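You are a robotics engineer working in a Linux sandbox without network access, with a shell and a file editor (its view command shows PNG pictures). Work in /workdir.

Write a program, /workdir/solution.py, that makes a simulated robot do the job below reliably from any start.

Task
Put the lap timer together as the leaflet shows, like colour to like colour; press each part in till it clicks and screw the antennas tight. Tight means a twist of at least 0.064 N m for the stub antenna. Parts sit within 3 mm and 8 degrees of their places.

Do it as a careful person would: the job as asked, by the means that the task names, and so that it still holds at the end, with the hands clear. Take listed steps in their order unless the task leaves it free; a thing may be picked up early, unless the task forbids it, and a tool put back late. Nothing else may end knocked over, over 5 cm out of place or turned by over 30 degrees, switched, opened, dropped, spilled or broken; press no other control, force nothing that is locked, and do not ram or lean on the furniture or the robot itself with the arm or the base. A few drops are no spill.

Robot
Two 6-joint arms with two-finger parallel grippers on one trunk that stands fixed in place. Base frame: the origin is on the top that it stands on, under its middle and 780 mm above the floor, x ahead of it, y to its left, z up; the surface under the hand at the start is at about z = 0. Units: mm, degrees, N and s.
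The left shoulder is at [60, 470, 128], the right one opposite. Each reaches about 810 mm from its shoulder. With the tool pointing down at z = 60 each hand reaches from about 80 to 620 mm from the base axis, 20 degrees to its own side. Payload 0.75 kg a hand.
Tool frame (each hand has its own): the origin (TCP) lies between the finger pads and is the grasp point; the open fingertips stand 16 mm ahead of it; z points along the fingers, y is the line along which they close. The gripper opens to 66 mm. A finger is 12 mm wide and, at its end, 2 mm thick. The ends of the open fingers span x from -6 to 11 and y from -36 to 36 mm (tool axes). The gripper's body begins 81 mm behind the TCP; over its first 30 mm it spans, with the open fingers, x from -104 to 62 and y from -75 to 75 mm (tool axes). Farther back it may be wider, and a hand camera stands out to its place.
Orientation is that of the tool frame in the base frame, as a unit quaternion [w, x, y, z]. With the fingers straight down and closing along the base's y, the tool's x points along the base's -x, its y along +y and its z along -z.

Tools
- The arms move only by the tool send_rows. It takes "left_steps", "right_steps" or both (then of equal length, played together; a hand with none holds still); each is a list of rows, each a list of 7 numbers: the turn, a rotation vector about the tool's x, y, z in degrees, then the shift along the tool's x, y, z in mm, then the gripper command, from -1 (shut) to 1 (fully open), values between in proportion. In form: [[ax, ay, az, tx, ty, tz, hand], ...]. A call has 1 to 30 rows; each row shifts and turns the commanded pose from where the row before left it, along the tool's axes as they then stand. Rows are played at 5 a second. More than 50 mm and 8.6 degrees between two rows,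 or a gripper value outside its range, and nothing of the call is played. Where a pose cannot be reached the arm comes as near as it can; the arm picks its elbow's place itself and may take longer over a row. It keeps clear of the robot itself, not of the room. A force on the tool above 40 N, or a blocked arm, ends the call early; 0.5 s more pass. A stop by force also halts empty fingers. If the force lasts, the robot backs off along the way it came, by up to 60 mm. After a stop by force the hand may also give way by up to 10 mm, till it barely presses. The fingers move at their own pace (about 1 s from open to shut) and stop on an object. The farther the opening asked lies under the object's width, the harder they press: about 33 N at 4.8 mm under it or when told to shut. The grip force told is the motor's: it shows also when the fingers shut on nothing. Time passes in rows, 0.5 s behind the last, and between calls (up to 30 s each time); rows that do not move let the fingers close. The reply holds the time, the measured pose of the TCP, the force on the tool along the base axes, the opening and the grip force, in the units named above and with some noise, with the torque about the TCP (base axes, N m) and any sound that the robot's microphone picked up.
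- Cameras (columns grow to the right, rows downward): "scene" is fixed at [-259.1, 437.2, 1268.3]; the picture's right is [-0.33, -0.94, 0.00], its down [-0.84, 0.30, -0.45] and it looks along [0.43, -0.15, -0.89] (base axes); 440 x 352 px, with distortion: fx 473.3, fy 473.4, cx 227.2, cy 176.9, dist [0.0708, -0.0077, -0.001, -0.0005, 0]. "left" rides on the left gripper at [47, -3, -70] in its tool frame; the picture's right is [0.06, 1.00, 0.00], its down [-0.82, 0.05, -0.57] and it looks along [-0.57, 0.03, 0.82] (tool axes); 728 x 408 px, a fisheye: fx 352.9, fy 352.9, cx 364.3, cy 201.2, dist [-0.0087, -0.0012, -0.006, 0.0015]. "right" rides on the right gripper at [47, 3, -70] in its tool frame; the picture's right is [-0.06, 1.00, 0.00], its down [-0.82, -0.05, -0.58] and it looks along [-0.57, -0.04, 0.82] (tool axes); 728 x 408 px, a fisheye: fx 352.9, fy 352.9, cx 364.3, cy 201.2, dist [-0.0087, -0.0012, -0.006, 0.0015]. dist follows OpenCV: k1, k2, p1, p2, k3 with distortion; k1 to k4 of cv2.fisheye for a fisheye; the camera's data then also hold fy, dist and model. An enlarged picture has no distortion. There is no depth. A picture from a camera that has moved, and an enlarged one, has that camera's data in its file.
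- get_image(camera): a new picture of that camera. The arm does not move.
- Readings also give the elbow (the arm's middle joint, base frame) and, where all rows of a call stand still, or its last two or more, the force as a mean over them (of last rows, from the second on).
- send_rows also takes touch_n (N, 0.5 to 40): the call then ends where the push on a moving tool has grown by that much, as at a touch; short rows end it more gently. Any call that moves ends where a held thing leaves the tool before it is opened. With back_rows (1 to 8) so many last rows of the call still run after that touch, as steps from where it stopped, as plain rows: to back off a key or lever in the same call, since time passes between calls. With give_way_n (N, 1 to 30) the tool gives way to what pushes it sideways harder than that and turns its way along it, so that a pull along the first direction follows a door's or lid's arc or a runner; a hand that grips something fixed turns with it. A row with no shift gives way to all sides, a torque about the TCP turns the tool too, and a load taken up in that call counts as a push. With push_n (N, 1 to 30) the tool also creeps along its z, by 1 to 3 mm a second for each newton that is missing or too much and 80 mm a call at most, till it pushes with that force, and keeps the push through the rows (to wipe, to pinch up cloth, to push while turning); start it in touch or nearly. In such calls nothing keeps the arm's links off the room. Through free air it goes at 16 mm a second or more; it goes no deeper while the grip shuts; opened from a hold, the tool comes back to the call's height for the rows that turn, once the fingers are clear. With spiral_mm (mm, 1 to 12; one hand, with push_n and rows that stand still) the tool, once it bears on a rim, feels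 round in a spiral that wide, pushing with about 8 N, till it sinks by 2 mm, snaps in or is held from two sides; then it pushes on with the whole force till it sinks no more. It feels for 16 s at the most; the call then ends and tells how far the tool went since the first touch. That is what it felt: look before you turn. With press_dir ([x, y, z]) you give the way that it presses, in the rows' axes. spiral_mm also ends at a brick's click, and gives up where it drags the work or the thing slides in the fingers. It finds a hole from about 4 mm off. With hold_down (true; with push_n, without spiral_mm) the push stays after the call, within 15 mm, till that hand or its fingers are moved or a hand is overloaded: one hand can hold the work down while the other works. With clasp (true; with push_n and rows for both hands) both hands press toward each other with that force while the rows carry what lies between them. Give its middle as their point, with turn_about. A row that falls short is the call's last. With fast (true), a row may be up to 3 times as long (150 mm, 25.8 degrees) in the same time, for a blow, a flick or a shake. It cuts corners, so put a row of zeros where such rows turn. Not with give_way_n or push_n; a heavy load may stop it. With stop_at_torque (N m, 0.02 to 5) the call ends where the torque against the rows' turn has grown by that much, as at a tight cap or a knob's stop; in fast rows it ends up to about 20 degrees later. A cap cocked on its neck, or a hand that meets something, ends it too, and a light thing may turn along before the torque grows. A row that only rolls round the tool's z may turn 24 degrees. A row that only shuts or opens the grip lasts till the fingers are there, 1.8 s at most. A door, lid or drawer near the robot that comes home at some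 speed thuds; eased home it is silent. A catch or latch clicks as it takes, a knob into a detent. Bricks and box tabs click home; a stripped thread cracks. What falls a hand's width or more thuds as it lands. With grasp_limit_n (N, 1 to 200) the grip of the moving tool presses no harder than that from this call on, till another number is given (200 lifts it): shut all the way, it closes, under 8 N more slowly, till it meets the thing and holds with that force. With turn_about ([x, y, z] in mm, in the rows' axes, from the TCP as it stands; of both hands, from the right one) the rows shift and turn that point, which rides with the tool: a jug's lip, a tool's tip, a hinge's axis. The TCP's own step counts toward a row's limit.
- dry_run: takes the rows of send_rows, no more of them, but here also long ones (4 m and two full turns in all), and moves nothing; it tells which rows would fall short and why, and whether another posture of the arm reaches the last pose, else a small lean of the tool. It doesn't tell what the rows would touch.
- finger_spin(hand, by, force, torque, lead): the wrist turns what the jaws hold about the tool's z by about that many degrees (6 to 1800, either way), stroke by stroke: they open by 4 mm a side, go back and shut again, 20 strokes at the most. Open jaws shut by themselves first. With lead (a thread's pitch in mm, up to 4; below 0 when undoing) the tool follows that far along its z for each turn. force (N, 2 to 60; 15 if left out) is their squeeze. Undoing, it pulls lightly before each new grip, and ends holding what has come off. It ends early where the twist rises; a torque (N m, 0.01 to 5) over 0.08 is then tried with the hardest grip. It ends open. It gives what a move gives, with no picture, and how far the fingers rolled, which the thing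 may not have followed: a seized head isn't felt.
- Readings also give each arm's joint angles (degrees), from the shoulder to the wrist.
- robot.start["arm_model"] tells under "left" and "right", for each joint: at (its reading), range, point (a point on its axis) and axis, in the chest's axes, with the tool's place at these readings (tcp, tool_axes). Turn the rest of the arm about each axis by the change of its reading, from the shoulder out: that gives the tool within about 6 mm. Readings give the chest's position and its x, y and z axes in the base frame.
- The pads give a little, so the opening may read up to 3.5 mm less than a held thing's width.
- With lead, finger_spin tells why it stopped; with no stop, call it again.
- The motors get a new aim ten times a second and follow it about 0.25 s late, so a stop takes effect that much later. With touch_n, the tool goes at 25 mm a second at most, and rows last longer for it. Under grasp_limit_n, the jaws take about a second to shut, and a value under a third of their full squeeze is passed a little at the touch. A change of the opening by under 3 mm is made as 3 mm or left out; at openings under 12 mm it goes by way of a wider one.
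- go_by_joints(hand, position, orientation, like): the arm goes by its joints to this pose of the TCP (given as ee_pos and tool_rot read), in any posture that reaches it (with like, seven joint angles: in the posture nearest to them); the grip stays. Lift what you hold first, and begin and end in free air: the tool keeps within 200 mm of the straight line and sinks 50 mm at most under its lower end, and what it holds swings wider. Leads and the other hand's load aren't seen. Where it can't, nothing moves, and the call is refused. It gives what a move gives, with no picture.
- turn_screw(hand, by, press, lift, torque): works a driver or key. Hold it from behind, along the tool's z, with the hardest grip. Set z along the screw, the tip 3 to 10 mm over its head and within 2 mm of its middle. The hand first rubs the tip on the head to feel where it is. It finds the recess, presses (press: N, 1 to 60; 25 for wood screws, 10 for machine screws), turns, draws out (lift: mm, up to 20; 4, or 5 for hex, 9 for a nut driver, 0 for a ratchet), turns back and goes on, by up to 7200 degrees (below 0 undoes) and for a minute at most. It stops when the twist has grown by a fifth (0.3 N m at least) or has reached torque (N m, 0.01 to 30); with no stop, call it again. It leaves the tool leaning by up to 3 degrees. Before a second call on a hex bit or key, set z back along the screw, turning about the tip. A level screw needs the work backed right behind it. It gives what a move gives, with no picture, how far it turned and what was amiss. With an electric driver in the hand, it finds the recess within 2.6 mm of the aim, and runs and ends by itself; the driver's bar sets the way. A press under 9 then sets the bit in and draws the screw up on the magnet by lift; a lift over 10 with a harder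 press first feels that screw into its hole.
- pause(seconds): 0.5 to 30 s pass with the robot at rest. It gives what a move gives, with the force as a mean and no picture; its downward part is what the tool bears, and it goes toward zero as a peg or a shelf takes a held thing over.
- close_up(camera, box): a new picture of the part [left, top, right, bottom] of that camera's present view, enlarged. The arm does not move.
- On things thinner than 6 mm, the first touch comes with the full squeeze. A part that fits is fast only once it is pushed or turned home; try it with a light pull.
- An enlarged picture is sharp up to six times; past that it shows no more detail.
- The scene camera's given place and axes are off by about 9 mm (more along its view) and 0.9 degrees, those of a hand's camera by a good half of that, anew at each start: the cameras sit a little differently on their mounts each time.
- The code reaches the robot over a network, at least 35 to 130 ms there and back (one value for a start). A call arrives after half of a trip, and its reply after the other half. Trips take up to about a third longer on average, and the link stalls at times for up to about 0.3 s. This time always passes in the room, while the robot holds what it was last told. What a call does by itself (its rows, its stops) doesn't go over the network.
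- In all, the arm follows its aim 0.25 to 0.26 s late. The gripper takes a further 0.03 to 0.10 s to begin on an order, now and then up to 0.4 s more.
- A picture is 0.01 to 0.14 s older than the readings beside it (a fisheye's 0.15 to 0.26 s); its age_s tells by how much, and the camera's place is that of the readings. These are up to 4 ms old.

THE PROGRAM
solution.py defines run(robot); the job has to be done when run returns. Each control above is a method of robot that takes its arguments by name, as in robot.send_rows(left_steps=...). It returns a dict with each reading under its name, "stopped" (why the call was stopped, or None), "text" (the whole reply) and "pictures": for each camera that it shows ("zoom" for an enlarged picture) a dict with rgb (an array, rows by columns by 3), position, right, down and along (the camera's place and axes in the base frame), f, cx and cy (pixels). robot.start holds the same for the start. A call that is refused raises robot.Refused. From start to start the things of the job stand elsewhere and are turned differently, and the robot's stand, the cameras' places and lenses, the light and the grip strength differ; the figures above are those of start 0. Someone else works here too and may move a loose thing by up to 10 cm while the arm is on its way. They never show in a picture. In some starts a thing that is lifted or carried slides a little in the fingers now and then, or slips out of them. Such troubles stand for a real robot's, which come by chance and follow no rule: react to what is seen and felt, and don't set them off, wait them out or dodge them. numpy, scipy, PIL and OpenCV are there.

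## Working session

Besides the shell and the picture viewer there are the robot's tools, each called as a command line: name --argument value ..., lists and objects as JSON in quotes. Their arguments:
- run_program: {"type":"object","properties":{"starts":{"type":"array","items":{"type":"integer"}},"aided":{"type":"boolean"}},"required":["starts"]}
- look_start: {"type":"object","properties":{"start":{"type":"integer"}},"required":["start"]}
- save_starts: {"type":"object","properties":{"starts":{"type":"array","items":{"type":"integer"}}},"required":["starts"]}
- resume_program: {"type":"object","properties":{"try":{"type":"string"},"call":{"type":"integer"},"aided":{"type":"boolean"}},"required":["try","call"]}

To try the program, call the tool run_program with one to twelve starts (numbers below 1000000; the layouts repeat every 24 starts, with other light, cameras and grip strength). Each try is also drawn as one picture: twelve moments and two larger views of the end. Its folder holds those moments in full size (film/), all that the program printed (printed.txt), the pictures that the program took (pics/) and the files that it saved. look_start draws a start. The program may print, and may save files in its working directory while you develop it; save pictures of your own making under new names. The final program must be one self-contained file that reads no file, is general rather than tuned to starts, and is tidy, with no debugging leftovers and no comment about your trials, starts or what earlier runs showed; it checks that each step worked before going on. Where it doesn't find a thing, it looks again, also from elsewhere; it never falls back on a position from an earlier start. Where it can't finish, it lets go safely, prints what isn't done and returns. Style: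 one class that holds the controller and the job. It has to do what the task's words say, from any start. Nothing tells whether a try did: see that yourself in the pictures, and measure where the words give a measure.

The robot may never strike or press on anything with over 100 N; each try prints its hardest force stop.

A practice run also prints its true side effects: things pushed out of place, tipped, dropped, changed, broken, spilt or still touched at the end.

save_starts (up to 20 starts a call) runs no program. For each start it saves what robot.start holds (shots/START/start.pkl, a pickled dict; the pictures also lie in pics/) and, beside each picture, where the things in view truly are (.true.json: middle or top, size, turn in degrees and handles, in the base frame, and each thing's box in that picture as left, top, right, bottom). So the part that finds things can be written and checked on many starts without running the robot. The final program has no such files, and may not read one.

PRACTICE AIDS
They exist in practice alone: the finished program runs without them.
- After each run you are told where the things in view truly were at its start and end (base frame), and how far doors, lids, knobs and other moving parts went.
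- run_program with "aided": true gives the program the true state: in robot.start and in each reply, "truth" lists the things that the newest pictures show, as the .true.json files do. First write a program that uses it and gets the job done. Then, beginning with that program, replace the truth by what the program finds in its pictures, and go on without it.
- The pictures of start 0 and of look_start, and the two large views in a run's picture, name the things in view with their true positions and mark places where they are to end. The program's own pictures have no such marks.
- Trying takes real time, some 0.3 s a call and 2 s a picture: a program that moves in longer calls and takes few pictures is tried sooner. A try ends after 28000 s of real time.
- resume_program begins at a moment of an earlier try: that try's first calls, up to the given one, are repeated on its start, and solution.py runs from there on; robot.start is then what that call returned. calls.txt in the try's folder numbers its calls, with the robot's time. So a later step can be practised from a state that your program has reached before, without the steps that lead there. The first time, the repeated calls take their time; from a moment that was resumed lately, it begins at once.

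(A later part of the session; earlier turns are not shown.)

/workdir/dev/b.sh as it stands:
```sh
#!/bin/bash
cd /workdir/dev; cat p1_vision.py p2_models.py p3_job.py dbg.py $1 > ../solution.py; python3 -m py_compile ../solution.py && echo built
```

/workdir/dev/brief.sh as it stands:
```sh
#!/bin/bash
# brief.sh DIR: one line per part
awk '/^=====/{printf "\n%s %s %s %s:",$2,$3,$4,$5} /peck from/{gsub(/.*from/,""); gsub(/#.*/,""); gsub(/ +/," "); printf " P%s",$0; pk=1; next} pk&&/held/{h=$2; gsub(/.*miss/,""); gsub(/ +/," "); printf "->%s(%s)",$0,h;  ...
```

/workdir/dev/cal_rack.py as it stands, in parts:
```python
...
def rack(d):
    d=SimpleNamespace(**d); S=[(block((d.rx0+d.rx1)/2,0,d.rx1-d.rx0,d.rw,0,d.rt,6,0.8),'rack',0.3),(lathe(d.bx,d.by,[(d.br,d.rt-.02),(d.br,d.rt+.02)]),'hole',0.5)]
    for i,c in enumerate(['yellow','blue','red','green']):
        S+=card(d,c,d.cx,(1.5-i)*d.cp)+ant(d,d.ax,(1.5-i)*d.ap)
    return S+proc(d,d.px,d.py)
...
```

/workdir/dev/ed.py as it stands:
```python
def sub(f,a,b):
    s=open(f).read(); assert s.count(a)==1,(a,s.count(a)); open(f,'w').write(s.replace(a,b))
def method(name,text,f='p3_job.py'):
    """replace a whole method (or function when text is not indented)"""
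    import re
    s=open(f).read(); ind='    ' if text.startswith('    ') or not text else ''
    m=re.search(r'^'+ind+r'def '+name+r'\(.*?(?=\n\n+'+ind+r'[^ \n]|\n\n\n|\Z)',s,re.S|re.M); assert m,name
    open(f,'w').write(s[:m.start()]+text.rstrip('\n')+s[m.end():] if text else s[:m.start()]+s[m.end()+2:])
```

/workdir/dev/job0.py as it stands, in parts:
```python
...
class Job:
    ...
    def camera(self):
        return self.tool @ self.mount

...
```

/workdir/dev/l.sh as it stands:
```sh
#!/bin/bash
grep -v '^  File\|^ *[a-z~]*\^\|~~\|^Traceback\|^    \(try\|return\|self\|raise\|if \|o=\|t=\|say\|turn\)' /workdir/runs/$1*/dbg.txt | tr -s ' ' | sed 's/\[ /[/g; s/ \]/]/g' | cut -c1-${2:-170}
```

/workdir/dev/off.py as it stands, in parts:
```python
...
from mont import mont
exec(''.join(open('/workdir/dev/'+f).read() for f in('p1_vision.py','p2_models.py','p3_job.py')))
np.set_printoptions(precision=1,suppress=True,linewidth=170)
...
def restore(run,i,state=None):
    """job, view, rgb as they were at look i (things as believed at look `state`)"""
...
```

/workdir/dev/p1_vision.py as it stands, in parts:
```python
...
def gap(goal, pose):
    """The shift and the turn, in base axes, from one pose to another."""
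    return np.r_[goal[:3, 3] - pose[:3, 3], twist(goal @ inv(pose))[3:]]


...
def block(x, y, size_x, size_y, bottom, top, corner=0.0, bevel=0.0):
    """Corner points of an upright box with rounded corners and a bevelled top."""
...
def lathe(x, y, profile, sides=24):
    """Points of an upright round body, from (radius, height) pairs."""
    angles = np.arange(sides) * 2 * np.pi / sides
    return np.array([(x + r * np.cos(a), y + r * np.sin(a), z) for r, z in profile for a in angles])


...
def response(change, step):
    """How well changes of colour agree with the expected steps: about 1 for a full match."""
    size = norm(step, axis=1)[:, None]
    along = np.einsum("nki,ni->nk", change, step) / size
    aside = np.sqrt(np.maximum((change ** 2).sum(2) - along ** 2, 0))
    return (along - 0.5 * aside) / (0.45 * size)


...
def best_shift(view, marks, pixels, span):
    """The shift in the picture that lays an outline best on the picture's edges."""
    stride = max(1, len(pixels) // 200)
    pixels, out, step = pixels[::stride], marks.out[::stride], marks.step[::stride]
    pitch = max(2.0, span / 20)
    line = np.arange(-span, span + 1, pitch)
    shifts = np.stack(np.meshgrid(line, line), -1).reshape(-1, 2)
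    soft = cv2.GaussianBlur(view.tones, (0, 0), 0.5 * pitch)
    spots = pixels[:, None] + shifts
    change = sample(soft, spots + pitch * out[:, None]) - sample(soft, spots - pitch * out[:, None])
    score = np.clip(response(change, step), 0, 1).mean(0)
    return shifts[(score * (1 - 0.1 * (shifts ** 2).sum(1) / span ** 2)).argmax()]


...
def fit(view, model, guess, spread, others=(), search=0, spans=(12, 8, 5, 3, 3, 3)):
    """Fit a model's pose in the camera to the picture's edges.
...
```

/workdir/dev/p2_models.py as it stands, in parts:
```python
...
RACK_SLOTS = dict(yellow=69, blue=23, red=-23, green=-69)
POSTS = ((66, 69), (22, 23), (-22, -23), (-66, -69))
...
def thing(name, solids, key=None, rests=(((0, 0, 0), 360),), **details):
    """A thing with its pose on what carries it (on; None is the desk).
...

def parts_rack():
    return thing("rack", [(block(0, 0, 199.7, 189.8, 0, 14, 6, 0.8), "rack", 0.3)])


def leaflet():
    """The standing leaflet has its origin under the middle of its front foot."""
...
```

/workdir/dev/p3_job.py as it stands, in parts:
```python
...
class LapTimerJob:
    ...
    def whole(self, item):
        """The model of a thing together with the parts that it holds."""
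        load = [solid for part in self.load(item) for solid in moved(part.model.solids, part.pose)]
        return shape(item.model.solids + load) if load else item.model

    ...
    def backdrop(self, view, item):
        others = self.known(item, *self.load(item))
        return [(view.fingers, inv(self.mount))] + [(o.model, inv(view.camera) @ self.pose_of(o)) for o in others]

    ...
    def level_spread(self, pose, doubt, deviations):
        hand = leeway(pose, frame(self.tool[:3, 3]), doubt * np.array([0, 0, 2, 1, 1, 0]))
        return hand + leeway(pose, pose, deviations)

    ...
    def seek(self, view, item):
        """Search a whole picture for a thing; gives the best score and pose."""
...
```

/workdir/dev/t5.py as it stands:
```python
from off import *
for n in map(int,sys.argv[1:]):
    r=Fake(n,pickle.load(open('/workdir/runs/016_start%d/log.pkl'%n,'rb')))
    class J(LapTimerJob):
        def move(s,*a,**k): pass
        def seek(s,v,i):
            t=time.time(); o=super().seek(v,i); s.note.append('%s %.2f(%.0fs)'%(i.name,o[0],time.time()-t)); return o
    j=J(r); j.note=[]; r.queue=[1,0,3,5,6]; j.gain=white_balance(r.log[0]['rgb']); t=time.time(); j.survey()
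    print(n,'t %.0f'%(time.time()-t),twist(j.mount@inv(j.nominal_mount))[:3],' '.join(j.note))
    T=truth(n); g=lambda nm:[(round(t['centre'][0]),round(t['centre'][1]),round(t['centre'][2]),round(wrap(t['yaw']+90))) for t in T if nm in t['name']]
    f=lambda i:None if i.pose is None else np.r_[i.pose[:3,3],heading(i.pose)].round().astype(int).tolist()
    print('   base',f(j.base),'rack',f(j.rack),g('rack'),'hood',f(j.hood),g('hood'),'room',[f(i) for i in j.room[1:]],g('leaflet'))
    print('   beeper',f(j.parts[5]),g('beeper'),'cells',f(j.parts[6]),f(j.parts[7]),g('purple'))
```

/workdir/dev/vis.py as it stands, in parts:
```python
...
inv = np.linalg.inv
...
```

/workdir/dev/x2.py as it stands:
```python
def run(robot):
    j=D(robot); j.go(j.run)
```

View /workdir/v/a.png

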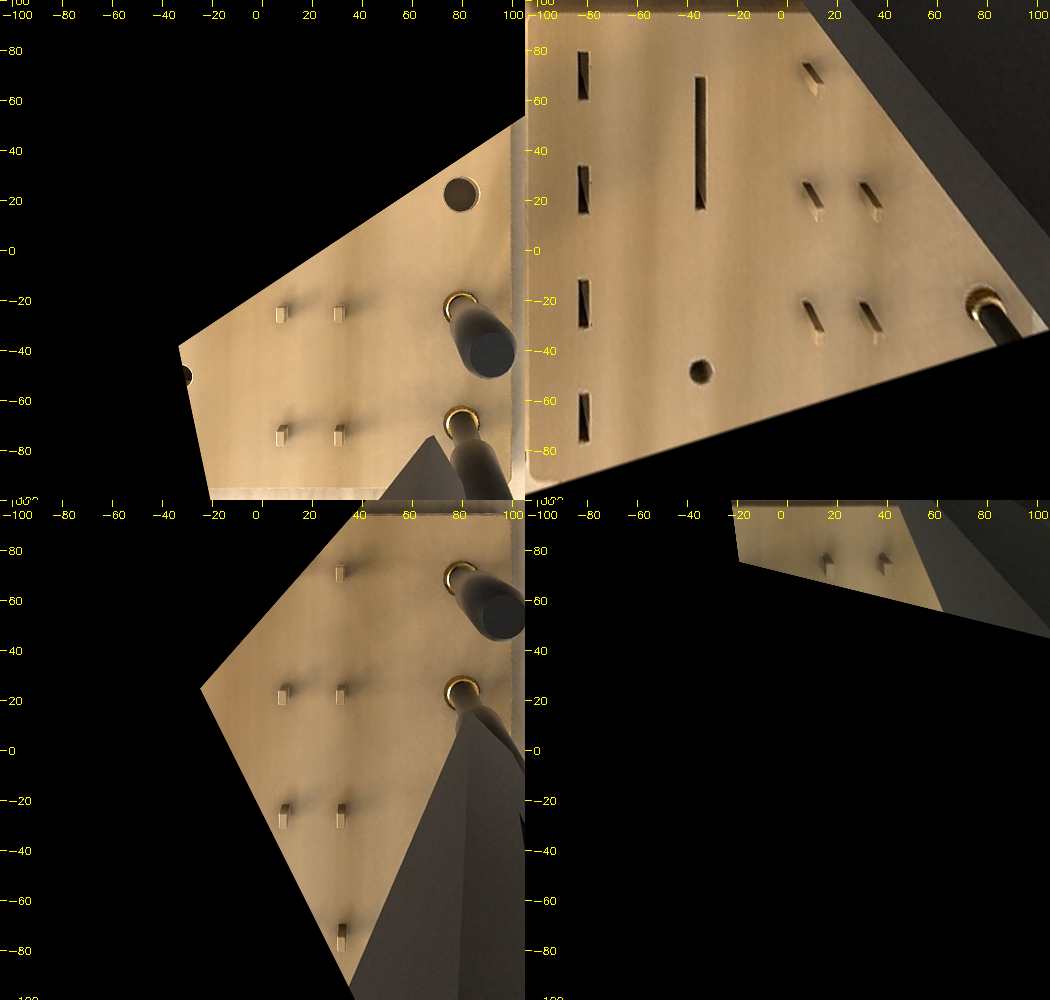

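```bash
cd /workdir/dev; cat > /tmp/e.py <<'EOF'
import sys; sys.path.insert(0,'/workdir/dev')
from ed import *
f='p3_job.py'; m='p2_models.py'; v='p1_vision.py'
method('parts_rack','''def parts_rack():
    holes = [lathe(79.5, y, [(6.9, 13.98), (6.9, 14.02)]) for _, y in POSTS] + [block(-32, 42, 4, 54, 13.98, 14.02)]
    holes += [block(-79, y, 4, 19.3, 13.98, 14.02) for y in RACK_SLOTS.values()]
    return thing("rack", [(block(0, 0, 199.7, 189.8, 0, 14, 6, 0.8), "rack", 0.2)] + [(hole, "hole", 0.6) for hole in holes])
''',m)
sub(v,"    score = np.clip(response(change, step), 0, 1).mean(0)\n","    score = marks.weight[::stride] @ np.clip(response(change, step), 0, 1)\n")
EOF
python3 /tmp/e.py; cat > t11.py <<'EOF'
from off import *
for run,ii in (('032_start3',(6,7,18,19,32,45)),('023_start3',(5,6,7,13,14,15,30,45,62))):
  for i in ii:
    j,v,rgb=restore(run,i); old=j.rack.pose
    sp=j.level_spread(old,0.6,(15,15,.1,.05,.05,5)); f=fit(v,j.whole(j.rack),inv(v.camera)@old,sp,j.backdrop(v,j.rack),70)
    s,p=j.seek(v,j.rack)
    print(run,i,'%.2f %d'%(f.score,f.count),gap(v.camera@f.pose,old),'seek %.2f'%s,None if p is None else gap(p,old))
EOF
python3 t11.py; time python3 t5.py | tail -8
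```

```text
032_start3 6 0.68 223 [ 2.4  1.1 -0.5  0.3 -0.1  0.2] seek 0.46 [-13.9  28.5  -3.5   0.9   0.   64.3]
032_start3 7 0.81 199 [-0.1  0.5 -0.5  0.2  0.2 -0.2] seek 0.44 [159.   -3.7  -0.6   0.3   0.8 179.9]
032_start3 18 0.70 322 [ 1.2 -1.4 -0.5 -0.3  0.   0.6] seek 0.45 [-14.7 -22.8  -2.4   0.4   0.3  66.7]
032_start3 19 0.64 230 [-0.3 -0.3 -0.9  0.1  0.2  0.8] seek 0.29 [ 184.1   31.8   -4.1   -0.6    0.8 -132.8]
032_start3 32 0.73 537 [ 1.4 -0.8 -0.4 -0.2  0.   0.4] seek 0.74 [ 1.4 -0.9 -0.6 -0.3  0.1  0.4]
032_start3 45 0.76 551 [ 0.4  0.  -1.4 -0.   0.1  0.3] seek 0.78 [ 0.3 -0.4 -2.4  0.3  0.3  0.5]
023_start3 5 0.81 417 [ 0.5 -2.1 -1.1  0.1 -0.  -0.3] seek 0.81 [ 0.7 -2.  -1.2  0.2 -0.1 -0.3]
023_start3 6 0.75 343 [-0.1 -0.3  0.5 -0.1  0.1 -0.1] seek 0.75 [-0.1 -0.3  0.5 -0.1  0.2 -0.1]
023_start3 7 0.80 286 [-0.1  0.3 -0.4  0.1  0.   0. ] seek 0.78 [-0.   0.3 -0.5  0.1  0.   0. ]
023_start3 13 0.80 433 [-0.   0.  -0.3  0.1 -0.2  0.1] seek 0.81 [ 0.1 -0.  -0.3  0.1 -0.3  0.1]
023_start3 14 0.76 400 [-0.5 -0.1 -0.1  0.1  0.1 -0.1] seek 0.77 [-0.5 -0.  -0.1  0.1  0.1 -0.1]
023_start3 15 0.79 368 [-0.4 -0.  -0.2  0.2  0.1 -0.1] seek 0.77 [-0.5  0.  -0.3  0.3  0.1 -0.1]
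023_start3 30 0.90 387 [ 0.2 -0.5  0.7 -0.1  0.   0. ] seek 0.89 [ 0.2 -0.5  0.8 -0.1 -0.   0. ]
023_start3 45 0.74 451 [ 0.1 -0.1 -0.4  0.1  0.  -0.1] seek 0.72 [ 0.2 -0.  -0.4  0.2  0.  -0.1]
023_start3 62 0.70 519 [ 0.  -0.4  0.4  0.   0.1 -0.1] seek 0.22 [-10.4 -11.1  -2.8  -0.3   1.6 -22.8]
real	0m0.338s
user	0m0.482s
sys	0m0.059s
```

```bash
cd /workdir/dev; ./b.sh x2.py
```

```text
built
```

run_program --starts '[46,24,36,31]'

```text
start 46: the program ran to its end; ended at 1254 s after 864 calls; force stops 0; side effects: none; picture: runs/033_start46/film.png
truly, at the start (base frame, mm): red receiver card middle [261.0, 65.0, 24.0], turned -92.0 degrees; yellow receiver card middle [264.0, 157.0, 24.0], turned -92.0 degrees; green receiver card middle [259.0, 19.0, 24.0], turned -92.0 degrees; blue receiver card middle [262.0, 111.0, 24.0], turned -92.0 degrees; processor card middle [309.0, 128.0, 24.0], turned -92.0 degrees; round beeper middle [564.0, 86.0, 11.0], turned -19.0 degrees; purple cell middle [335.0, 413.0, 9.0], turned -33.0 degrees; purple cell middle [199.0, 109.0, 9.0], turned 79.0 degrees; timer hood middle [325.0, 532.0, 32.0], turned -179.0 degrees; stub antenna middle [424.0, 150.0, 39.0], turned -92.0 degrees; stub antenna middle [422.0, 104.0, 39.0], turned -92.0 degrees; stub antenna middle [420.0, 58.0, 39.0], turned -92.0 degrees; stub antenna middle [418.0, 12.0, 39.0], turned -92.0 degrees; spare motor middle [355.0, -497.0, 20.0], turned -110.0 degrees; spare motor middle [362.0, -453.0, 20.0], turned -35.0 degrees; spare motor middle [357.0, -540.0, 20.0], turned -90.0 degrees
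truly, at the end (base frame, mm): red receiver card middle [363.0, 352.0, 32.0], turned -92.0 degrees; yellow receiver card middle [362.0, 314.0, 32.0], turned -92.0 degrees; green receiver card middle [361.0, 276.0, 31.0], turned -91.0 degrees; blue receiver card middle [361.0, 238.0, 32.0], turned -90.0 degrees; processor card middle [328.0, 322.0, 31.0], turned -91.0 degrees; purple cell middle [291.0, 257.0, 23.0], turned -91.0 degrees; purple cell middle [292.0, 335.0, 23.0], turned -91.0 degrees; timer hood middle [327.0, 296.0, 43.0], turned 89.0 degrees; stub antenna middle [407.0, 360.0, 63.0], turned -53.0 degrees; stub antenna middle [406.0, 316.0, 63.0], turned -81.0 degrees; stub antenna middle [405.0, 272.0, 63.0], turned -141.0 degrees; stub antenna middle [405.0, 228.0, 63.0], turned -63.0 degrees; spare motor middle [362.0, -453.0, 20.0], turned -35.0 degrees; spare motor middle [355.0, -497.0, 20.0], turned -110.0 degrees; spare arm middle [289.0, -505.0, 5.0], turned -90.0 degrees; spare arm middle [317.0, -505.0, 5.0], turned -90.0 degrees
Trouble: the base is not where it was.
Trouble: the base is not where it was.
Trouble: the rack is not where it was.
Trouble: the hand did not get to the antenna.
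Trouble: the rack is not where it was.
Trouble: the rack is not where it was.
The lap timer is put together.

start 24: the program ran to its end; ended at 293 s after 219 calls; force stops 0; side effects: none; picture: runs/033_start24/film.png
truly, at the start (base frame, mm): red receiver card middle [207.0, 48.0, 24.0], turned -91.0 degrees; yellow receiver card middle [209.0, 140.0, 24.0], turned -91.0 degrees; green receiver card middle [206.0, 2.0, 24.0], turned -91.0 degrees; blue receiver card middle [208.0, 94.0, 24.0], turned -91.0 degrees; processor card middle [254.0, 112.0, 24.0], turned -91.0 degrees; round beeper middle [148.0, -3.0, 11.0], turned 21.0 degrees; purple cell middle [345.0, 155.0, 22.0], turned 111.0 degrees; purple cell middle [166.0, 174.0, 9.0], turned -117.0 degrees; timer hood middle [314.0, 584.0, 32.0], turned 0.0 degrees; stub antenna middle [369.0, 137.0, 39.0], turned -91.0 degrees; stub antenna middle [368.0, 91.0, 39.0], turned -91.0 degrees; stub antenna middle [367.0, 45.0, 39.0], turned -91.0 degrees; stub antenna middle [366.0, -1.0, 39.0], turned -91.0 degrees; timer parts rack middle [286.0, 69.0, 10.0], turned -91.0 degrees; timer base middle [297.0, 290.0, 18.0], turned -90.0 degrees; timer leaflet middle [509.0, 181.0, 133.0], turned -89.0 degrees
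truly, at the end (base frame, mm): red receiver card middle [312.0, 349.0, 31.0], turned -90.0 degrees; yellow receiver card middle [312.0, 311.0, 31.0], turned -90.0 degrees; green receiver card middle [313.0, 273.0, 31.0], turned -89.0 degrees; blue receiver card middle [312.0, 235.0, 31.0], turned -90.0 degrees; processor card middle [277.0, 319.0, 31.0], turned -90.0 degrees; round beeper middle [83.0, -17.0, 11.0], turned 103.0 degrees; purple cell middle [346.0, 156.0, 22.0], turned 110.0 degrees; purple cell middle [166.0, 174.0, 9.0], turned -117.0 degrees; timer hood middle [314.0, 584.0, 32.0], turned 0.0 degrees; stub antenna middle [369.0, 138.0, 39.0], turned -92.0 degrees; stub antenna middle [368.0, 92.0, 39.0], turned -92.0 degrees; stub antenna middle [366.0, 46.0, 39.0], turned -92.0 degrees; stub antenna middle [364.0, 0.0, 39.0], turned -92.0 degrees; spare motor middle [311.0, -453.0, 20.0], turned -35.0 degrees; spare motor middle [305.0, -497.0, 20.0], turned -110.0 degrees; flight battery middle [367.0, -350.0, 19.0], turned -90.0 degrees
Trouble: the beeper is not where it was.
Trouble: the beeper is not where it was.
Trouble: the beeper is not where it was.
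Trouble: the beeper is not where it was.
Trouble: the beeper is not where it was.
Trouble: the beeper is not where it was.
Not fitted: beeper, cell, cell, hood, antenna, antenna, antenna, antenna.

start 36: the program ran to its end; ended at 484 s after 334 calls; force stops 1, the hardest at 46 N; side effects: none; picture: runs/033_start36/film.png
truly, at the start (base frame, mm): red receiver card middle [181.0, 64.0, 24.0], turned -97.0 degrees; yellow receiver card middle [191.0, 155.0, 24.0], turned -97.0 degrees; green receiver card middle [175.0, 18.0, 24.0], turned -97.0 degrees; blue receiver card middle [186.0, 110.0, 24.0], turned -97.0 degrees; processor card middle [233.0, 123.0, 24.0], turned -97.0 degrees; round beeper middle [493.0, 49.0, 11.0], turned 167.0 degrees; purple cell middle [288.0, 123.0, 22.0], turned -97.0 degrees; purple cell middle [291.0, -35.0, 18.0], turned -83.0 degrees; timer hood middle [234.0, 498.0, 32.0], turned -96.0 degrees; stub antenna middle [350.0, 137.0, 39.0], turned -97.0 degrees; stub antenna middle [345.0, 91.0, 39.0], turned -97.0 degrees; stub antenna middle [340.0, 45.0, 39.0], turned -97.0 degrees; stub antenna middle [334.0, 0.0, 39.0], turned -97.0 degrees; charger start key middle [501.0, -473.0, 42.0], slid to -0.0 (shut 0.0, open 2.0); charger mode dial middle [509.0, -534.0, 49.0], turned to 0.0 degrees (shut 0.0, open 270.0); orange battery's plug middle [541.0, -534.0, 66.0], turned -90.0 degrees
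truly, at the end (base frame, mm): red receiver card middle [307.0, 353.0, 32.0], turned -91.0 degrees; yellow receiver card middle [307.0, 316.0, 31.0], turned -90.0 degrees; green receiver card middle [306.0, 277.0, 32.0], turned -89.0 degrees; blue receiver card middle [306.0, 239.0, 32.0], turned -89.0 degrees; processor card middle [272.0, 323.0, 31.0], turned -90.0 degrees; purple cell middle [237.0, 336.0, 23.0], turned -90.0 degrees; purple cell middle [237.0, 258.0, 23.0], turned -90.0 degrees; timer hood middle [272.0, 297.0, 43.0], turned 90.0 degrees; stub antenna middle [334.0, 151.0, 39.0], turned -85.0 degrees; stub antenna middle [337.0, 97.0, 39.0], turned -94.0 degrees; stub antenna middle [334.0, 52.0, 39.0], turned -94.0 degrees; stub antenna middle [330.0, 6.0, 39.0], turned -94.0 degrees; timer leaflet middle [528.0, 350.0, 133.0], turned -81.0 degrees; spare motor middle [312.0, -453.0, 20.0], turned -35.0 degrees; spare motor middle [305.0, -497.0, 20.0], turned -110.0 degrees; flight battery middle [367.0, -350.0, 19.0], turned -90.0 degrees
truly, parts that move: charger start key slides from 0 (shut) to 2 (open) mm: -0 at the start, -0 to -0 on the way, -0 at the end; charger mode dial turns from 0 (shut) to 270 (open) degrees: 0 at the start, 0 to 0 on the way, 0 at the end
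Trouble: the rack is not where it was.
Trouble: the rack is not where it was.
Trouble: the rack is not where it was.
Trouble: the rack is not where it was.
Trouble: the rack is not where it was.
Trouble: the rack is not where it was.
Not fitted: antenna, antenna, antenna, antenna.

start 31: the program ran to its end; ended at 952 s after 637 calls; force stops 0; side effects: none; picture: runs/033_start31/film.png
truly, at the start (base frame, mm): red receiver card middle [156.0, 67.0, 24.0], turned -94.0 degrees; yellow receiver card middle [162.0, 159.0, 24.0], turned -94.0 degrees; green receiver card middle [153.0, 21.0, 24.0], turned -94.0 degrees; blue receiver card middle [159.0, 113.0, 24.0], turned -94.0 degrees; processor card middle [205.0, 129.0, 24.0], turned -94.0 degrees; round beeper middle [422.0, 69.0, 11.0], turned -178.0 degrees; purple cell middle [158.0, 318.0, 9.0], turned 110.0 degrees; purple cell middle [397.0, 136.0, 9.0], turned -101.0 degrees; timer hood middle [254.0, 513.0, 32.0], turned -79.0 degrees; stub antenna middle [321.0, 149.0, 39.0], turned -94.0 degrees; stub antenna middle [318.0, 103.0, 39.0], turned -94.0 degrees; stub antenna middle [316.0, 57.0, 39.0], turned -94.0 degrees; stub antenna middle [313.0, 11.0, 39.0], turned -94.0 degrees; charger start key middle [501.0, -473.0, 42.0], slid to -0.0 (shut 0.0, open 2.0); charger mode dial middle [509.0, -534.0, 49.0], turned to 0.0 degrees (shut 0.0, open 270.0); charging tile middle [409.0, -498.0, 3.0], turned -90.0 degrees
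truly, at the end (base frame, mm): red receiver card middle [302.0, 358.0, 32.0], turned -88.0 degrees; yellow receiver card middle [305.0, 320.0, 31.0], turned -87.0 degrees; green receiver card middle [307.0, 282.0, 32.0], turned -86.0 degrees; blue receiver card middle [309.0, 245.0, 32.0], turned -86.0 degrees; processor card middle [270.0, 326.0, 31.0], turned -86.0 degrees; purple cell middle [238.0, 258.0, 23.0], turned -86.0 degrees; purple cell middle [234.0, 336.0, 23.0], turned -86.0 degrees; timer hood middle [271.0, 299.0, 43.0], turned -86.0 degrees; stub antenna middle [346.0, 370.0, 63.0], turned -55.0 degrees; stub antenna middle [348.0, 326.0, 63.0], turned -81.0 degrees; stub antenna middle [351.0, 282.0, 63.0], turned -49.0 degrees; stub antenna middle [354.0, 238.0, 63.0], turned -83.0 degrees; spare motor middle [312.0, -453.0, 20.0], turned -35.0 degrees; spare motor middle [305.0, -497.0, 20.0], turned -110.0 degrees; flight battery middle [367.0, -350.0, 19.0], turned -90.0 degrees; teal battery's plug middle [367.0, -392.0, 5.0], turned -90.0 degrees
truly, parts that move: charger start key slides from 0 (shut) to 2 (open) mm: -0 at the start, -0 to -0 on the way, -0 at the end; charger mode dial turns from 0 (shut) to 270 (open) degrees: 0 at the start, 0 to 0 on the way, 0 at the end
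The lap timer is put together.
```

```bash
cd /workdir/runs; for r in 033_*; do echo $r $(ls $r/pics | grep -c png) $(grep -c close_up $r/calls.txt) $(stat -c %y $r/start.pkl $r/dbg.txt $r/film.png | cut -c12-19); done; ls 033_start46/pics | head -8; cd ../dev; for r in ../runs/033_start46 ../runs/033_start31; do ./brief.sh $r | cut -c1-420; done
```

```text
033_start24 65 62 12:46:23 12:55:52 00:00:00
033_start31 146 143 12:46:22 13:18:28 00:00:00
033_start36 99 96 12:46:22 13:02:16 00:00:00
033_start46 184 181 12:46:21 13:28:44 00:00:00
000_left.json
000_left.png
000_right.json
000_right.png
000_scene.json
000_scene.png
003_zoom.json
003_zoom.png
 F
red card #10 p5: P [1.1 0.1 1.5] -> [ 0. 0.2 -1.7](0.81) P [-0.2 -0.2 1.7] -> [-0.4 0.3 -1.3](0.59) P [0.9 0.4 2.1] -> [-0.3 0.4 -1.7](0.81) snap seat 0.98 234 [18.4 57. 12.6 -0.1 6.1 0.1] off 1.2
yellow card #68 p19: P [-0.2 -0. 1.2] -> [-0.1 0.2 -2.5](0.87) snap seat 0.99 211 [18.4 19. 12.2 0.5 4.7 -0.7] off 0.8
green card #105 p28: P [0.8 0.4 2. ] -> [ 0.2 -0. -1.5](0.85) snap seat 0.71 205 [ 18.4 -19.1 11.8 -0.1 0.3 0.1] off 0.4
blue card #150 p38: P [-0.6 0. 2. ] -> [-0. -0.1 -0.6](0.83) P [-0.4 0.4 1.6] -> [ 1.7 -1.3 0.3](0.80) P [-0.4 0.1 0.3] -> [ 0.1 -0.1 -1.9](0.80) snap seat 0.86 208 [ 18.5 -57.1 11.8 0.7 2.5 0.6] off 0.4
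processor #202 p50 : P [ 0.3 -0.1 1.6] -> [ 0.1 -0. -2.5](0.64) snap seat 0.82 333 [-14.8 27.1 12.5 0.2 1.8 -0.6] off 1.2
beeper #235 p58 : SLID P [-0.4 -0. 1.4] -> [-0.7 0.4 -0.1](0.69) P [-0.2 0.3 1.3] -> [ 0.8 -4.8 -0.2](0.76) P [ 1.6 -0.7 1.8] -> [-0.2 -0. -2.4](0.69) snap seat 0.61 83 [-13.5 -51.1 11.6 0.1 -0. -45. ] off 1.4
cell #291 p70 : P [-0.2 -2.5 3.4] -> [-3.7 0.3 -4.3](0.77) P [-0.3 -2.1 3. ] -> [-3.7 0.1 -5. ](0.80) P [ 0.4 -2.4 3.8] -> [-4.2 0.1 -4.2](0.79) P [-0.9 -2.8 3.8] -> [-4.8 0.1 -4.5](0.80) P [ 0.9 -2. 4.8] -> [-3.8 0.1 -3.4](0.77) P [ 0.3 -2.9 4.1] -> [-4.3 -0.1 -4.8](0.81) P [ 1.7 -2. 4.2] -> [-1.5 -0.4 -5.1](0.85) snap seat 0.97 321 [-51.3 38.6 24.9 -0.6 0. 0.3] off 1.4
cell #386 p86 : F F F TROUBLE the base is not where it was
cell #407 p92 : F F F P [-1. -4.4 4.6]  F-> [-3. -1.4 -7.4](0.55) P [-1. -2.6 3.8]  F F TROUBLE the base is not where it was
cell #437 p98 :-> [ 5.4 -3.2 40.1](0.74) P [ 0.1 -2.8 4.5]  F-> [-1. -1.5 -9. ](0.57) snap seat 0.99 270 [-51.4 -38.5 24.5 2.1 -0. 0.1] off 1.1
hood #459 p104 : F P [-1.5 -0.8 7.8] -> [ 2.2 -3.5 -0.2](0.94) P [-2.5 -2.3 8.2] -> [ 2. 0.1 -4.6](0.84) snap seat 0.92 872 [-17.6 -0.1 10.7 -0.1 1.2 0.1] off 0.4
antenna #505 p115 : P [0.1 0. 2. ] -> [ 1.9 -1. -1.5](0.84) P [-0.1 -0.2 1.3] -> [ 0.5 2. -1.9](0.85) P [ 0.6 -0. 1.5] -> [-0.5 0.4 -2.4](0.95) 220 220 220 220 146T 3T seat 0.86 197 [62.3 66. 27.7 -0.1 -0.2 0. ] off 0.5
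antenna #582 p128 : P [ 0.4 -0.1 2. ] -> [ 0.6 -0.3 -0.7](0.94) 220 219 220 219 156T 4T seat 0.84 191 [62.4 22. 27.7 -0.1 -0.4 -0. ] off 0.5
antenna #659 p142 : SLID P [1. 0.1 1.6] -> [ 1.3 -0. -2.1](0.84) 219 219 220 220 213T 8T seat 0.85 189 [ 62.4 -22. 27.7 -0.1 -0.6 0. ] off 0.5
antenna #739 p155 : F F F TROUBLE the rack is not where it was
antenna #744 p157 : TROUBLE the hand did not get to the antenna
antenna #770 p163 : F F F TROUBLE the rack is not where it was
antenna #775 p165 : F TROUBLE the rack is not where it was
antenna #780 p167 : F SLID P [ 0.2 -0. 1. ] -> [-0. 0.3 -4.3](0.87) 220 220 220 220 144T 12T seat 0.84 202 [ 62.5 -66. 27.8 -0.2 -0.4 -0. ] off 0.4
 F F
red card #13 p8: P [-0.9 -0.4 0.2] -> [ 0.1 0.2 -3.8](0.86) snap seat 0.89 203 [18.1 57. 13.1 0.3 0.2 -1. ] off 1.7
yellow card #45 p16: P [-0.1 -0.2 1.2] -> [ 0. 0.2 -2.3](0.76) snap seat 1.00 238 [18.3 19. 12.1 0. 2.6 -0.3] off 0.7
green card #76 p25: P [ 0.1 -0.5 1.6] -> [ 0.1 0.3 -2.1](0.84) snap seat 0.73 199 [ 18. -19. 12.5 -0. 0.3 0.1] off 1.2
blue card #114 p33: SLID P [ 0.2 -0.7 1.7] -> [ 0.4 0.7 -3.7](0.86) snap seat 0.86 202 [ 18.2 -56.9 12.6 -1.1 -0.8 0.1] off 1.3
processor #145 p41 : P [-0.2 -0.2 1. ] -> [ 0.9 0.1 -5.7](0.65) snap seat 0.90 414 [-14.8 27.1 12.9 0.2 2.4 0. ] off 1.6
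beeper #171 p49 : P [-0.8 0.2 1.9] -> [ 1.6 -1.1 -1. ](1.00) P [ 0.3 -0.3 1.3] -> [ 0.7 -0.5 -0.8](1.00) P [0.3 0.8 1.1] -> [ 0.5 0.1 -2.5](0.76) snap seat 0.00 0 [-13.6 -51. 10.2 0. 0. 15. ] off 0.0
cell #218 p61 : F SLID F P [-0.5 -2.2 3.1]  F-> [ 0.2 2.3 -6.2](0.70) snap seat 0.87 386 [-51.2 38.9 26.6 0.9 -0. 0.3] off 3.1
cell #262 p72 : SLID P [ 0.6 -2.9 4.5] -> [-2.5 0.7 -4. ](0.69) P [-0.2 -2.9 3.9] -> [-2. 0.7 -4.3](0.70) snap seat 0.97 415 [-51.4 -39.2 24.7 -2.1 -0. 0.3] off 1.1
hood #306 p82 : SLID P [-2.3 -2.9 7.9] -> [ 0.3 0.5 -4.5](0.92) snap seat 0.95 869 [-17.3 0.1 10.4 0.1 0. -0. ] off 0.1
antenna #351 p94 : SLID P [0.1 0.1 1.4] -> [-0.3 -0.3 -3.2](0.90) 219 220 220 220 153T 4T seat 0.88 223 [62.4 66. 27.4 -0.1 -1.3 0. ] off 0.8
antenna #412 p105 : P [ 0.3 -0. 1.7] -> [ 0.4 -0. -2.2](0.85) 220 219 219 219 173T 3T seat 0.90 214 [62.4 21.9 27.6 0.2 -1.3 0. ] off 0.6
antenna #487 p118 : P [-0. 1. 1.7] -> [ 0.2 -0.3 -2.8](0.88) 220 220 219 220 145T 7T seat 0.92 212 [ 62.4 -22.2 27.4 0.2 -1.5 -0. ] off 0.8
antenna #560 p130 : P [0.5 0.3 1.3] -> [-0. -0.3 -3.9](0.89) 220 220 220 220 163T 4T seat 0.91 206 [ 62.3 -66.1 27.2 -0.1 -1.4 -0. ] off 1.0
```

```bash
cd /workdir/dev; ./l.sh 033_start24 150 | awk '/===== beeper/{c++} c>=1' | head -36; python3 show.py 033_start24 48 49 50 51 52 53 54 55 -s 0.42 -c 4 -raw
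```

```text
===== beeper #180 p49
 grip cost 51 tool [151.7 5.8 25.1 0.2 12.2 -0.] open 42 0.9s
 travelled 4s #181 t 232.4 tool [172.6 6.8 112.6 -0.1 10.3 -0.3] F [-2.97, 8.21, -1.43] T [-0.16, -0.12, 0.0] w 41.8 elb 284.1
 p49 seek beeper 0.97 [150.8 2.1 -0.3 0.2 -0.4 0.5] 0s
 grip cost 51 tool [153.7 2. 25.3 0.1 11.6 0.5] open 42 0.9s
 travelled 2s #183 t 235.2 tool [166.6 0.9 78.6 0.4 11.4 0.7] F [0.68, -1.2, 2.71] T [0.19, 0.01, -0.08] w 41.8 elb 273.8
 p50 sight 1.00 149 [141.3 0.6 -0.9 0.2 -0.5 0.5]
 p51 sight 0.00 177 None
TROUBLE the beeper is not where it was
===== beeper #187 p52
 travelled 3s #188 t 241.3 tool [194.5 3. 206. -6.2 13.6 -34.3] F [-3.41, 9.09, -4.1] T [-0.17, -0.16, 0.06] w 65.8 elb 280.9
 p52 base 0.78 342 [302.2 294.8 -0.9] lean [-0.5 -0.5] rise -0.1 
 p52 rack 0.74 458 [288.9 74.3 -3.] lean [-0.5 -0.5] rise -0.1 
 p52 seek beeper 0.78 [94.7 -7.4 10.8 121.7 13.1 -120.1] 1s
 grip cost 10065 tool [72. -8.4 17.2 -23.7 -47.7 22.9] open 42 0.9s
 ! call 191 ["left hand out of reach, approached as far as the arm can: row 5 (row 5: the arm would meet the robot's body; short by 40.0 mm and 6.0 de
 ! call 192 ["left hand out of reach, approached as far as the arm can: row 2 (row 2: the arm would meet the robot's body; short by 34.0 mm and 5.0 de
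 travelled 7s #192 t 248.8 tool [186.4 169.6 100.3 -8.3 -15.7 20.2] F [-0.8, 2.6, 1.4] T [0.13, 0.09, 0.05] w 41.8 elb 440.8
 p53 seek beeper 0.00 None 0s
TROUBLE the beeper is not where it was
 ! call 194 ["left hand out of reach, approached as far as the arm can: row 1 (row 1: the arm would meet the robot's body; short by 12.0 mm and 0.0 de
===== beeper #194 p54
 travelled 3s #195 t 252.6 tool [142.5 47.2 184.2 -17.9 10. -34.7] F [-2.59, 6.58, -2.3] T [-0.05, -0.12, 0.04] w 65.8 elb 372.7
 p54 base 0.58 78 [302.2 294.8 -0.9] lean [-0.5 -0.5] rise -0.1 FAILED
 p54 rack 0.72 388 [287.5 74.1 -3.3] lean [-0.4 -0.7] rise -0.4 
 p54 seek beeper 0.82 [94.5 -8.5 10.8 121.1 12.9 -120.5] 0s
 grip cost 10163 tool [71.4 -13.5 17.3 5.8 -55.1 11.3] open 42 0.9s
 ! call 198 ["left hand out of reach, approached as far as the arm can: row 5 (row 5: the arm would meet the robot's body; short by 38.0 mm and 6.0 de
 travelled 6s #198 t 258.8 tool [190.7 167.5 61.4 1.7 -16.2 7.2] F [-1.2, 5.7, -0.8] T [-0.18, 0.07, -0.06] w 41.8 elb 394.0
 p55 seek beeper 0.00 None 0s
TROUBLE the beeper is not where it was
 ! call 200 ["left hand out of reach, approached as far as the arm can: row 1 (row 1: the arm would meet the robot's body; short by 9.0 mm and 0.0 deg
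===== beeper #200 p56
 travelled 4s #201 t 263.0 tool [142.8 41.6 184.8 -18. 10.1 -34.5] F [-3.0, 6.84, -2.44] T [-0.13, -0.13, 0.04] w 65.8 elb 368.1
 p56 base 0.40 62 [302.2 294.8 -0.9] lean [-0.4 -0.7] rise -0.4 FAILED
 p56 rack 0.73 387 [287.9 73.5 -3.3] lean [-0.4 -0.8] rise -0.6 
(728, 728, 3)
```

View /workdir/v/a.png

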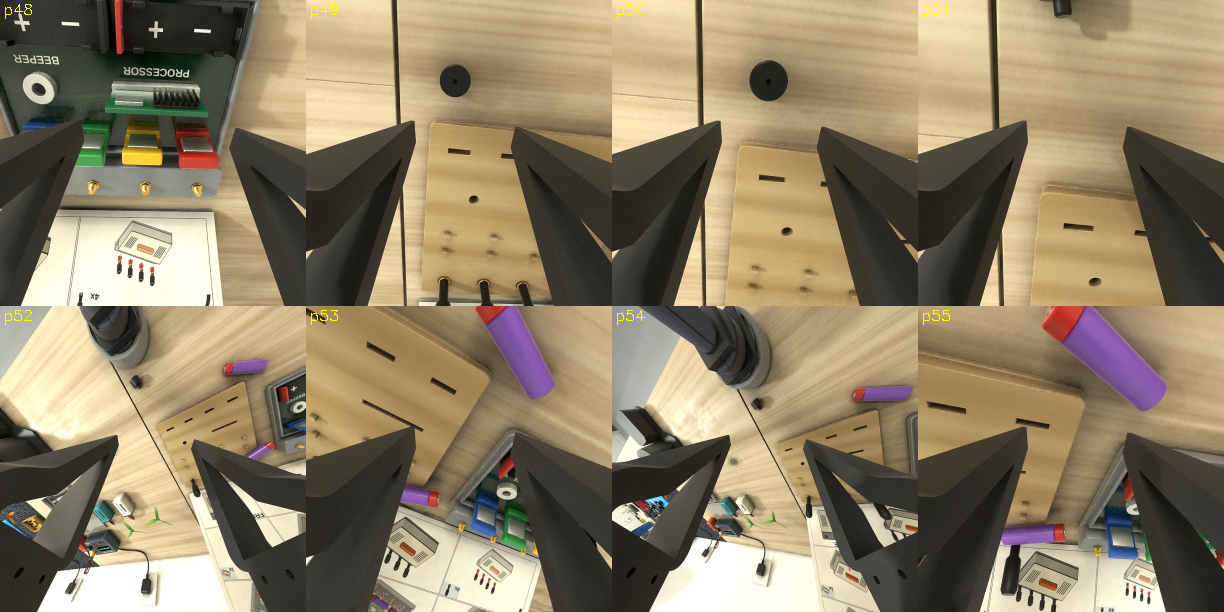

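```bash
cd /workdir/dev; ./brief.sh ../runs/033_start36 | cut -c1-260 | head -11; ./l.sh 033_start36 170 | awk '/===== antenna/{c++} c>=1' | head -24; ./l.sh 033_start36 | grep -B3 -A3 "46 N"; python3 show.py 033_start36 2 86 87 88 89 90 91 92 -s 0.42 -c 4 -raw
```

```text
 F F
red card #10 p5: P [ 1.9 -1.2 3.2] -> [ 0.1 0.1 -3.2](0.80) snap seat 1.00 208 [18.4 57.1 12. 0.5 2.1 -0.8] off 0.7
yellow card #41 p13: P [ 0.1 -0.2 1.9] -> [ 0.3 0.1 -3.2](0.87) snap seat 1.00 213 [18.4 19. 11.7 0.2 0.4 -0.1] off 0.4
green card #67 p21: P [-1.2 -0.7 1.8] -> [ 0.5 -1.2 -2.3](0.89) snap seat 0.97 175 [ 18.7 -19. 11.9 0.4 -0.5 0.8] off 0.6
blue card #98 p29: SLID P [-0.3 -0.3 1.3] -> [ 0.5 0.1 -2.1](0.94) snap seat 0.92 202 [ 18.6 -57. 11.8 0.3 -1.2 0.6] off 0.4
processor #133 p38 : P [ 0.2 -0.3 1.3] -> [-0.2 -0. -2.3](0.75) snap seat 0.77 362 [-14.7 27. 12.4 0.3 0.3 -0.1] off 1.1
beeper #159 p46 : SLID P [-0.2 -0.1 1.9] -> [ 0.7 0.1 -3.4](0.81) snap seat 1.00 39 [-13.4 -51.1 10.9 0. 1.2 -60. ] off 0.7
cell #187 p55 : P [-0.2 -2.5 3.9]  F-> [ 0.6 1.1 -4.5](0.85) snap seat 0.98 266 [-51.4 39.5 24.2 2.5 -0. 0. ] off 0.9
cell #225 p65 : P [ 0.4 -3. 5.2]  F-> [ 0.1 1.8 -4.1](0.68) snap seat 0.98 232 [-51.4 -38.7 23.9 2. 8. 0.7] off 0.4
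hood #265 p75 : SLID F P [-3.3 -2.2 7.4]  F-> [-2.3 -0.9 -3. ](0.93) snap [! call 300 ['heard: snap', 'stopped in row 13: the force on the tool passed its limit at 4] seat 0.91 880 [-17.2 0. 10.6 -0.4 -0.1 179.9] off 0.1
antenna #305 p85 : F TROUBLE the rack is not where it was
===== antenna #305 p85
 grip cost 0 tool [352.8 146.2 72.5 0. 0. -50.] open 34 0.1s
 travelled 3s #306 t 413.1 tool [351.5 145.9 134.8 -0.4 -0.9 -50.4] F [-4.41, 5.11, -1.65] T [-0.1, -0.2, -0.05] w 34.2 elb 360.0
 p85 rack 0.34 237 [267.6 84.4 -5.] lean [-2.2 -1.7] rise -0.1 FAILED
 p85 seek rack 0.61 [231.9 129.2 -2.8 -5.3 0.6 56.2] 2s
 p85 sight 0.15 481 [79.5 69. 4.5 0. 0. 0.]
TROUBLE the rack is not where it was
===== antenna #308 p86
 travelled 2s #309 t 418.8 tool [266.3 83.2 203.9 -0.2 -0.6 -35.2] F [-1.14, 1.74, -3.61] T [-0.22, -0.06, -0.01] w 66.1 elb 342.9
 p86 base 0.90 257 [285.3 301.3 3.1] lean [-1.9 -2.2] rise 1.0 
 p86 seek rack 0.61 [263. 85.4 1.7 0.3 -0.7 -1.3] 7s
 p86 rack 0.63 715 [263. 84.8 -1.3] lean [-1.9 -2.2] rise 0.6 
 grip cost 0 tool [344. 152. 72.5 0. 0. -46.3] open 34 0.1s
 travelled 9s #311 t 428.4 tool [344.6 151.4 134.7 -0.4 -0.2 -45.6] F [2.19, -2.54, 2.25] T [0.17, 0.07, 0.0] w 33.9 elb 364.9
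 p87 rack 0.21 250 [263. 84.8 -1.3] lean [-2.2 -1.7] rise -0.1 FAILED
 p87 seek rack 0.29 [234. 129. 1.2 -4.3 -0.5 57.1] 2s
 p87 rack 0.21 250 [263. 84.8 -1.3] lean [-2.2 -1.7] rise -0.1 FAILED
 p87 sight 0.21 250 [79.5 69. 4.5 0. 0. 0.]
TROUBLE the rack is not where it was
===== antenna #313 p88
 travelled 2s #314 t 434.6 tool [260.8 85.8 206. -0.7 -1.3 -35.6] F [-1.94, 2.91, -3.78] T [-0.2, -0.03, -0.04] w 66.1 elb 348.0
 p88 base 0.90 265 [284.8 301.7 3.2] lean [-1.8 -2.3] rise 0.7 
 p88 seek rack 0.64 [263.1 86.1 1.4 0.6 -0.7 -1.1] 4s
 p88 rack 0.63 709 [262.9 85.2 -1.2] lean [-1.9 -2.3] rise 0.5 
 p83 base 0.53 66 [298.1 304.5 2.] lean [-1.2 -1.8] rise 2.0 
 held 0.93 0.93/1 [3.8 -0.1 -65. 3.1 -3.1 -89.2] miss [-2.3 -0.9 -3.]
 before #299 t 401.3 tool [277.5 301.4 78.6 4.3 2.9 -88.7] F [-9.0, 2.1, 13.4] T [0.19, -0.07, 0.09] w 15.4 elb 448.1
 ! call 300 ['heard: snap', 'stopped in row 13: the force on the tool passed its limit at 46 N (the readings are from after the stop)']
 pushed #301 t 406.3 tool [275.1 301.1 74.7 4. 1.9 -88.8] F [-0.79, 0.71, -2.77] T [-0.24, -0.1, 0.01] w 15.4 elb 449.0
 p84 base 0.89 359 [295. 303.2 2.3] lean [-2. -1.5] rise 0.3 
 seat 0.91 880 [-17.2 0. 10.6 -0.4 -0.1 179.9] off 0.1
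(728, 728, 3)
```

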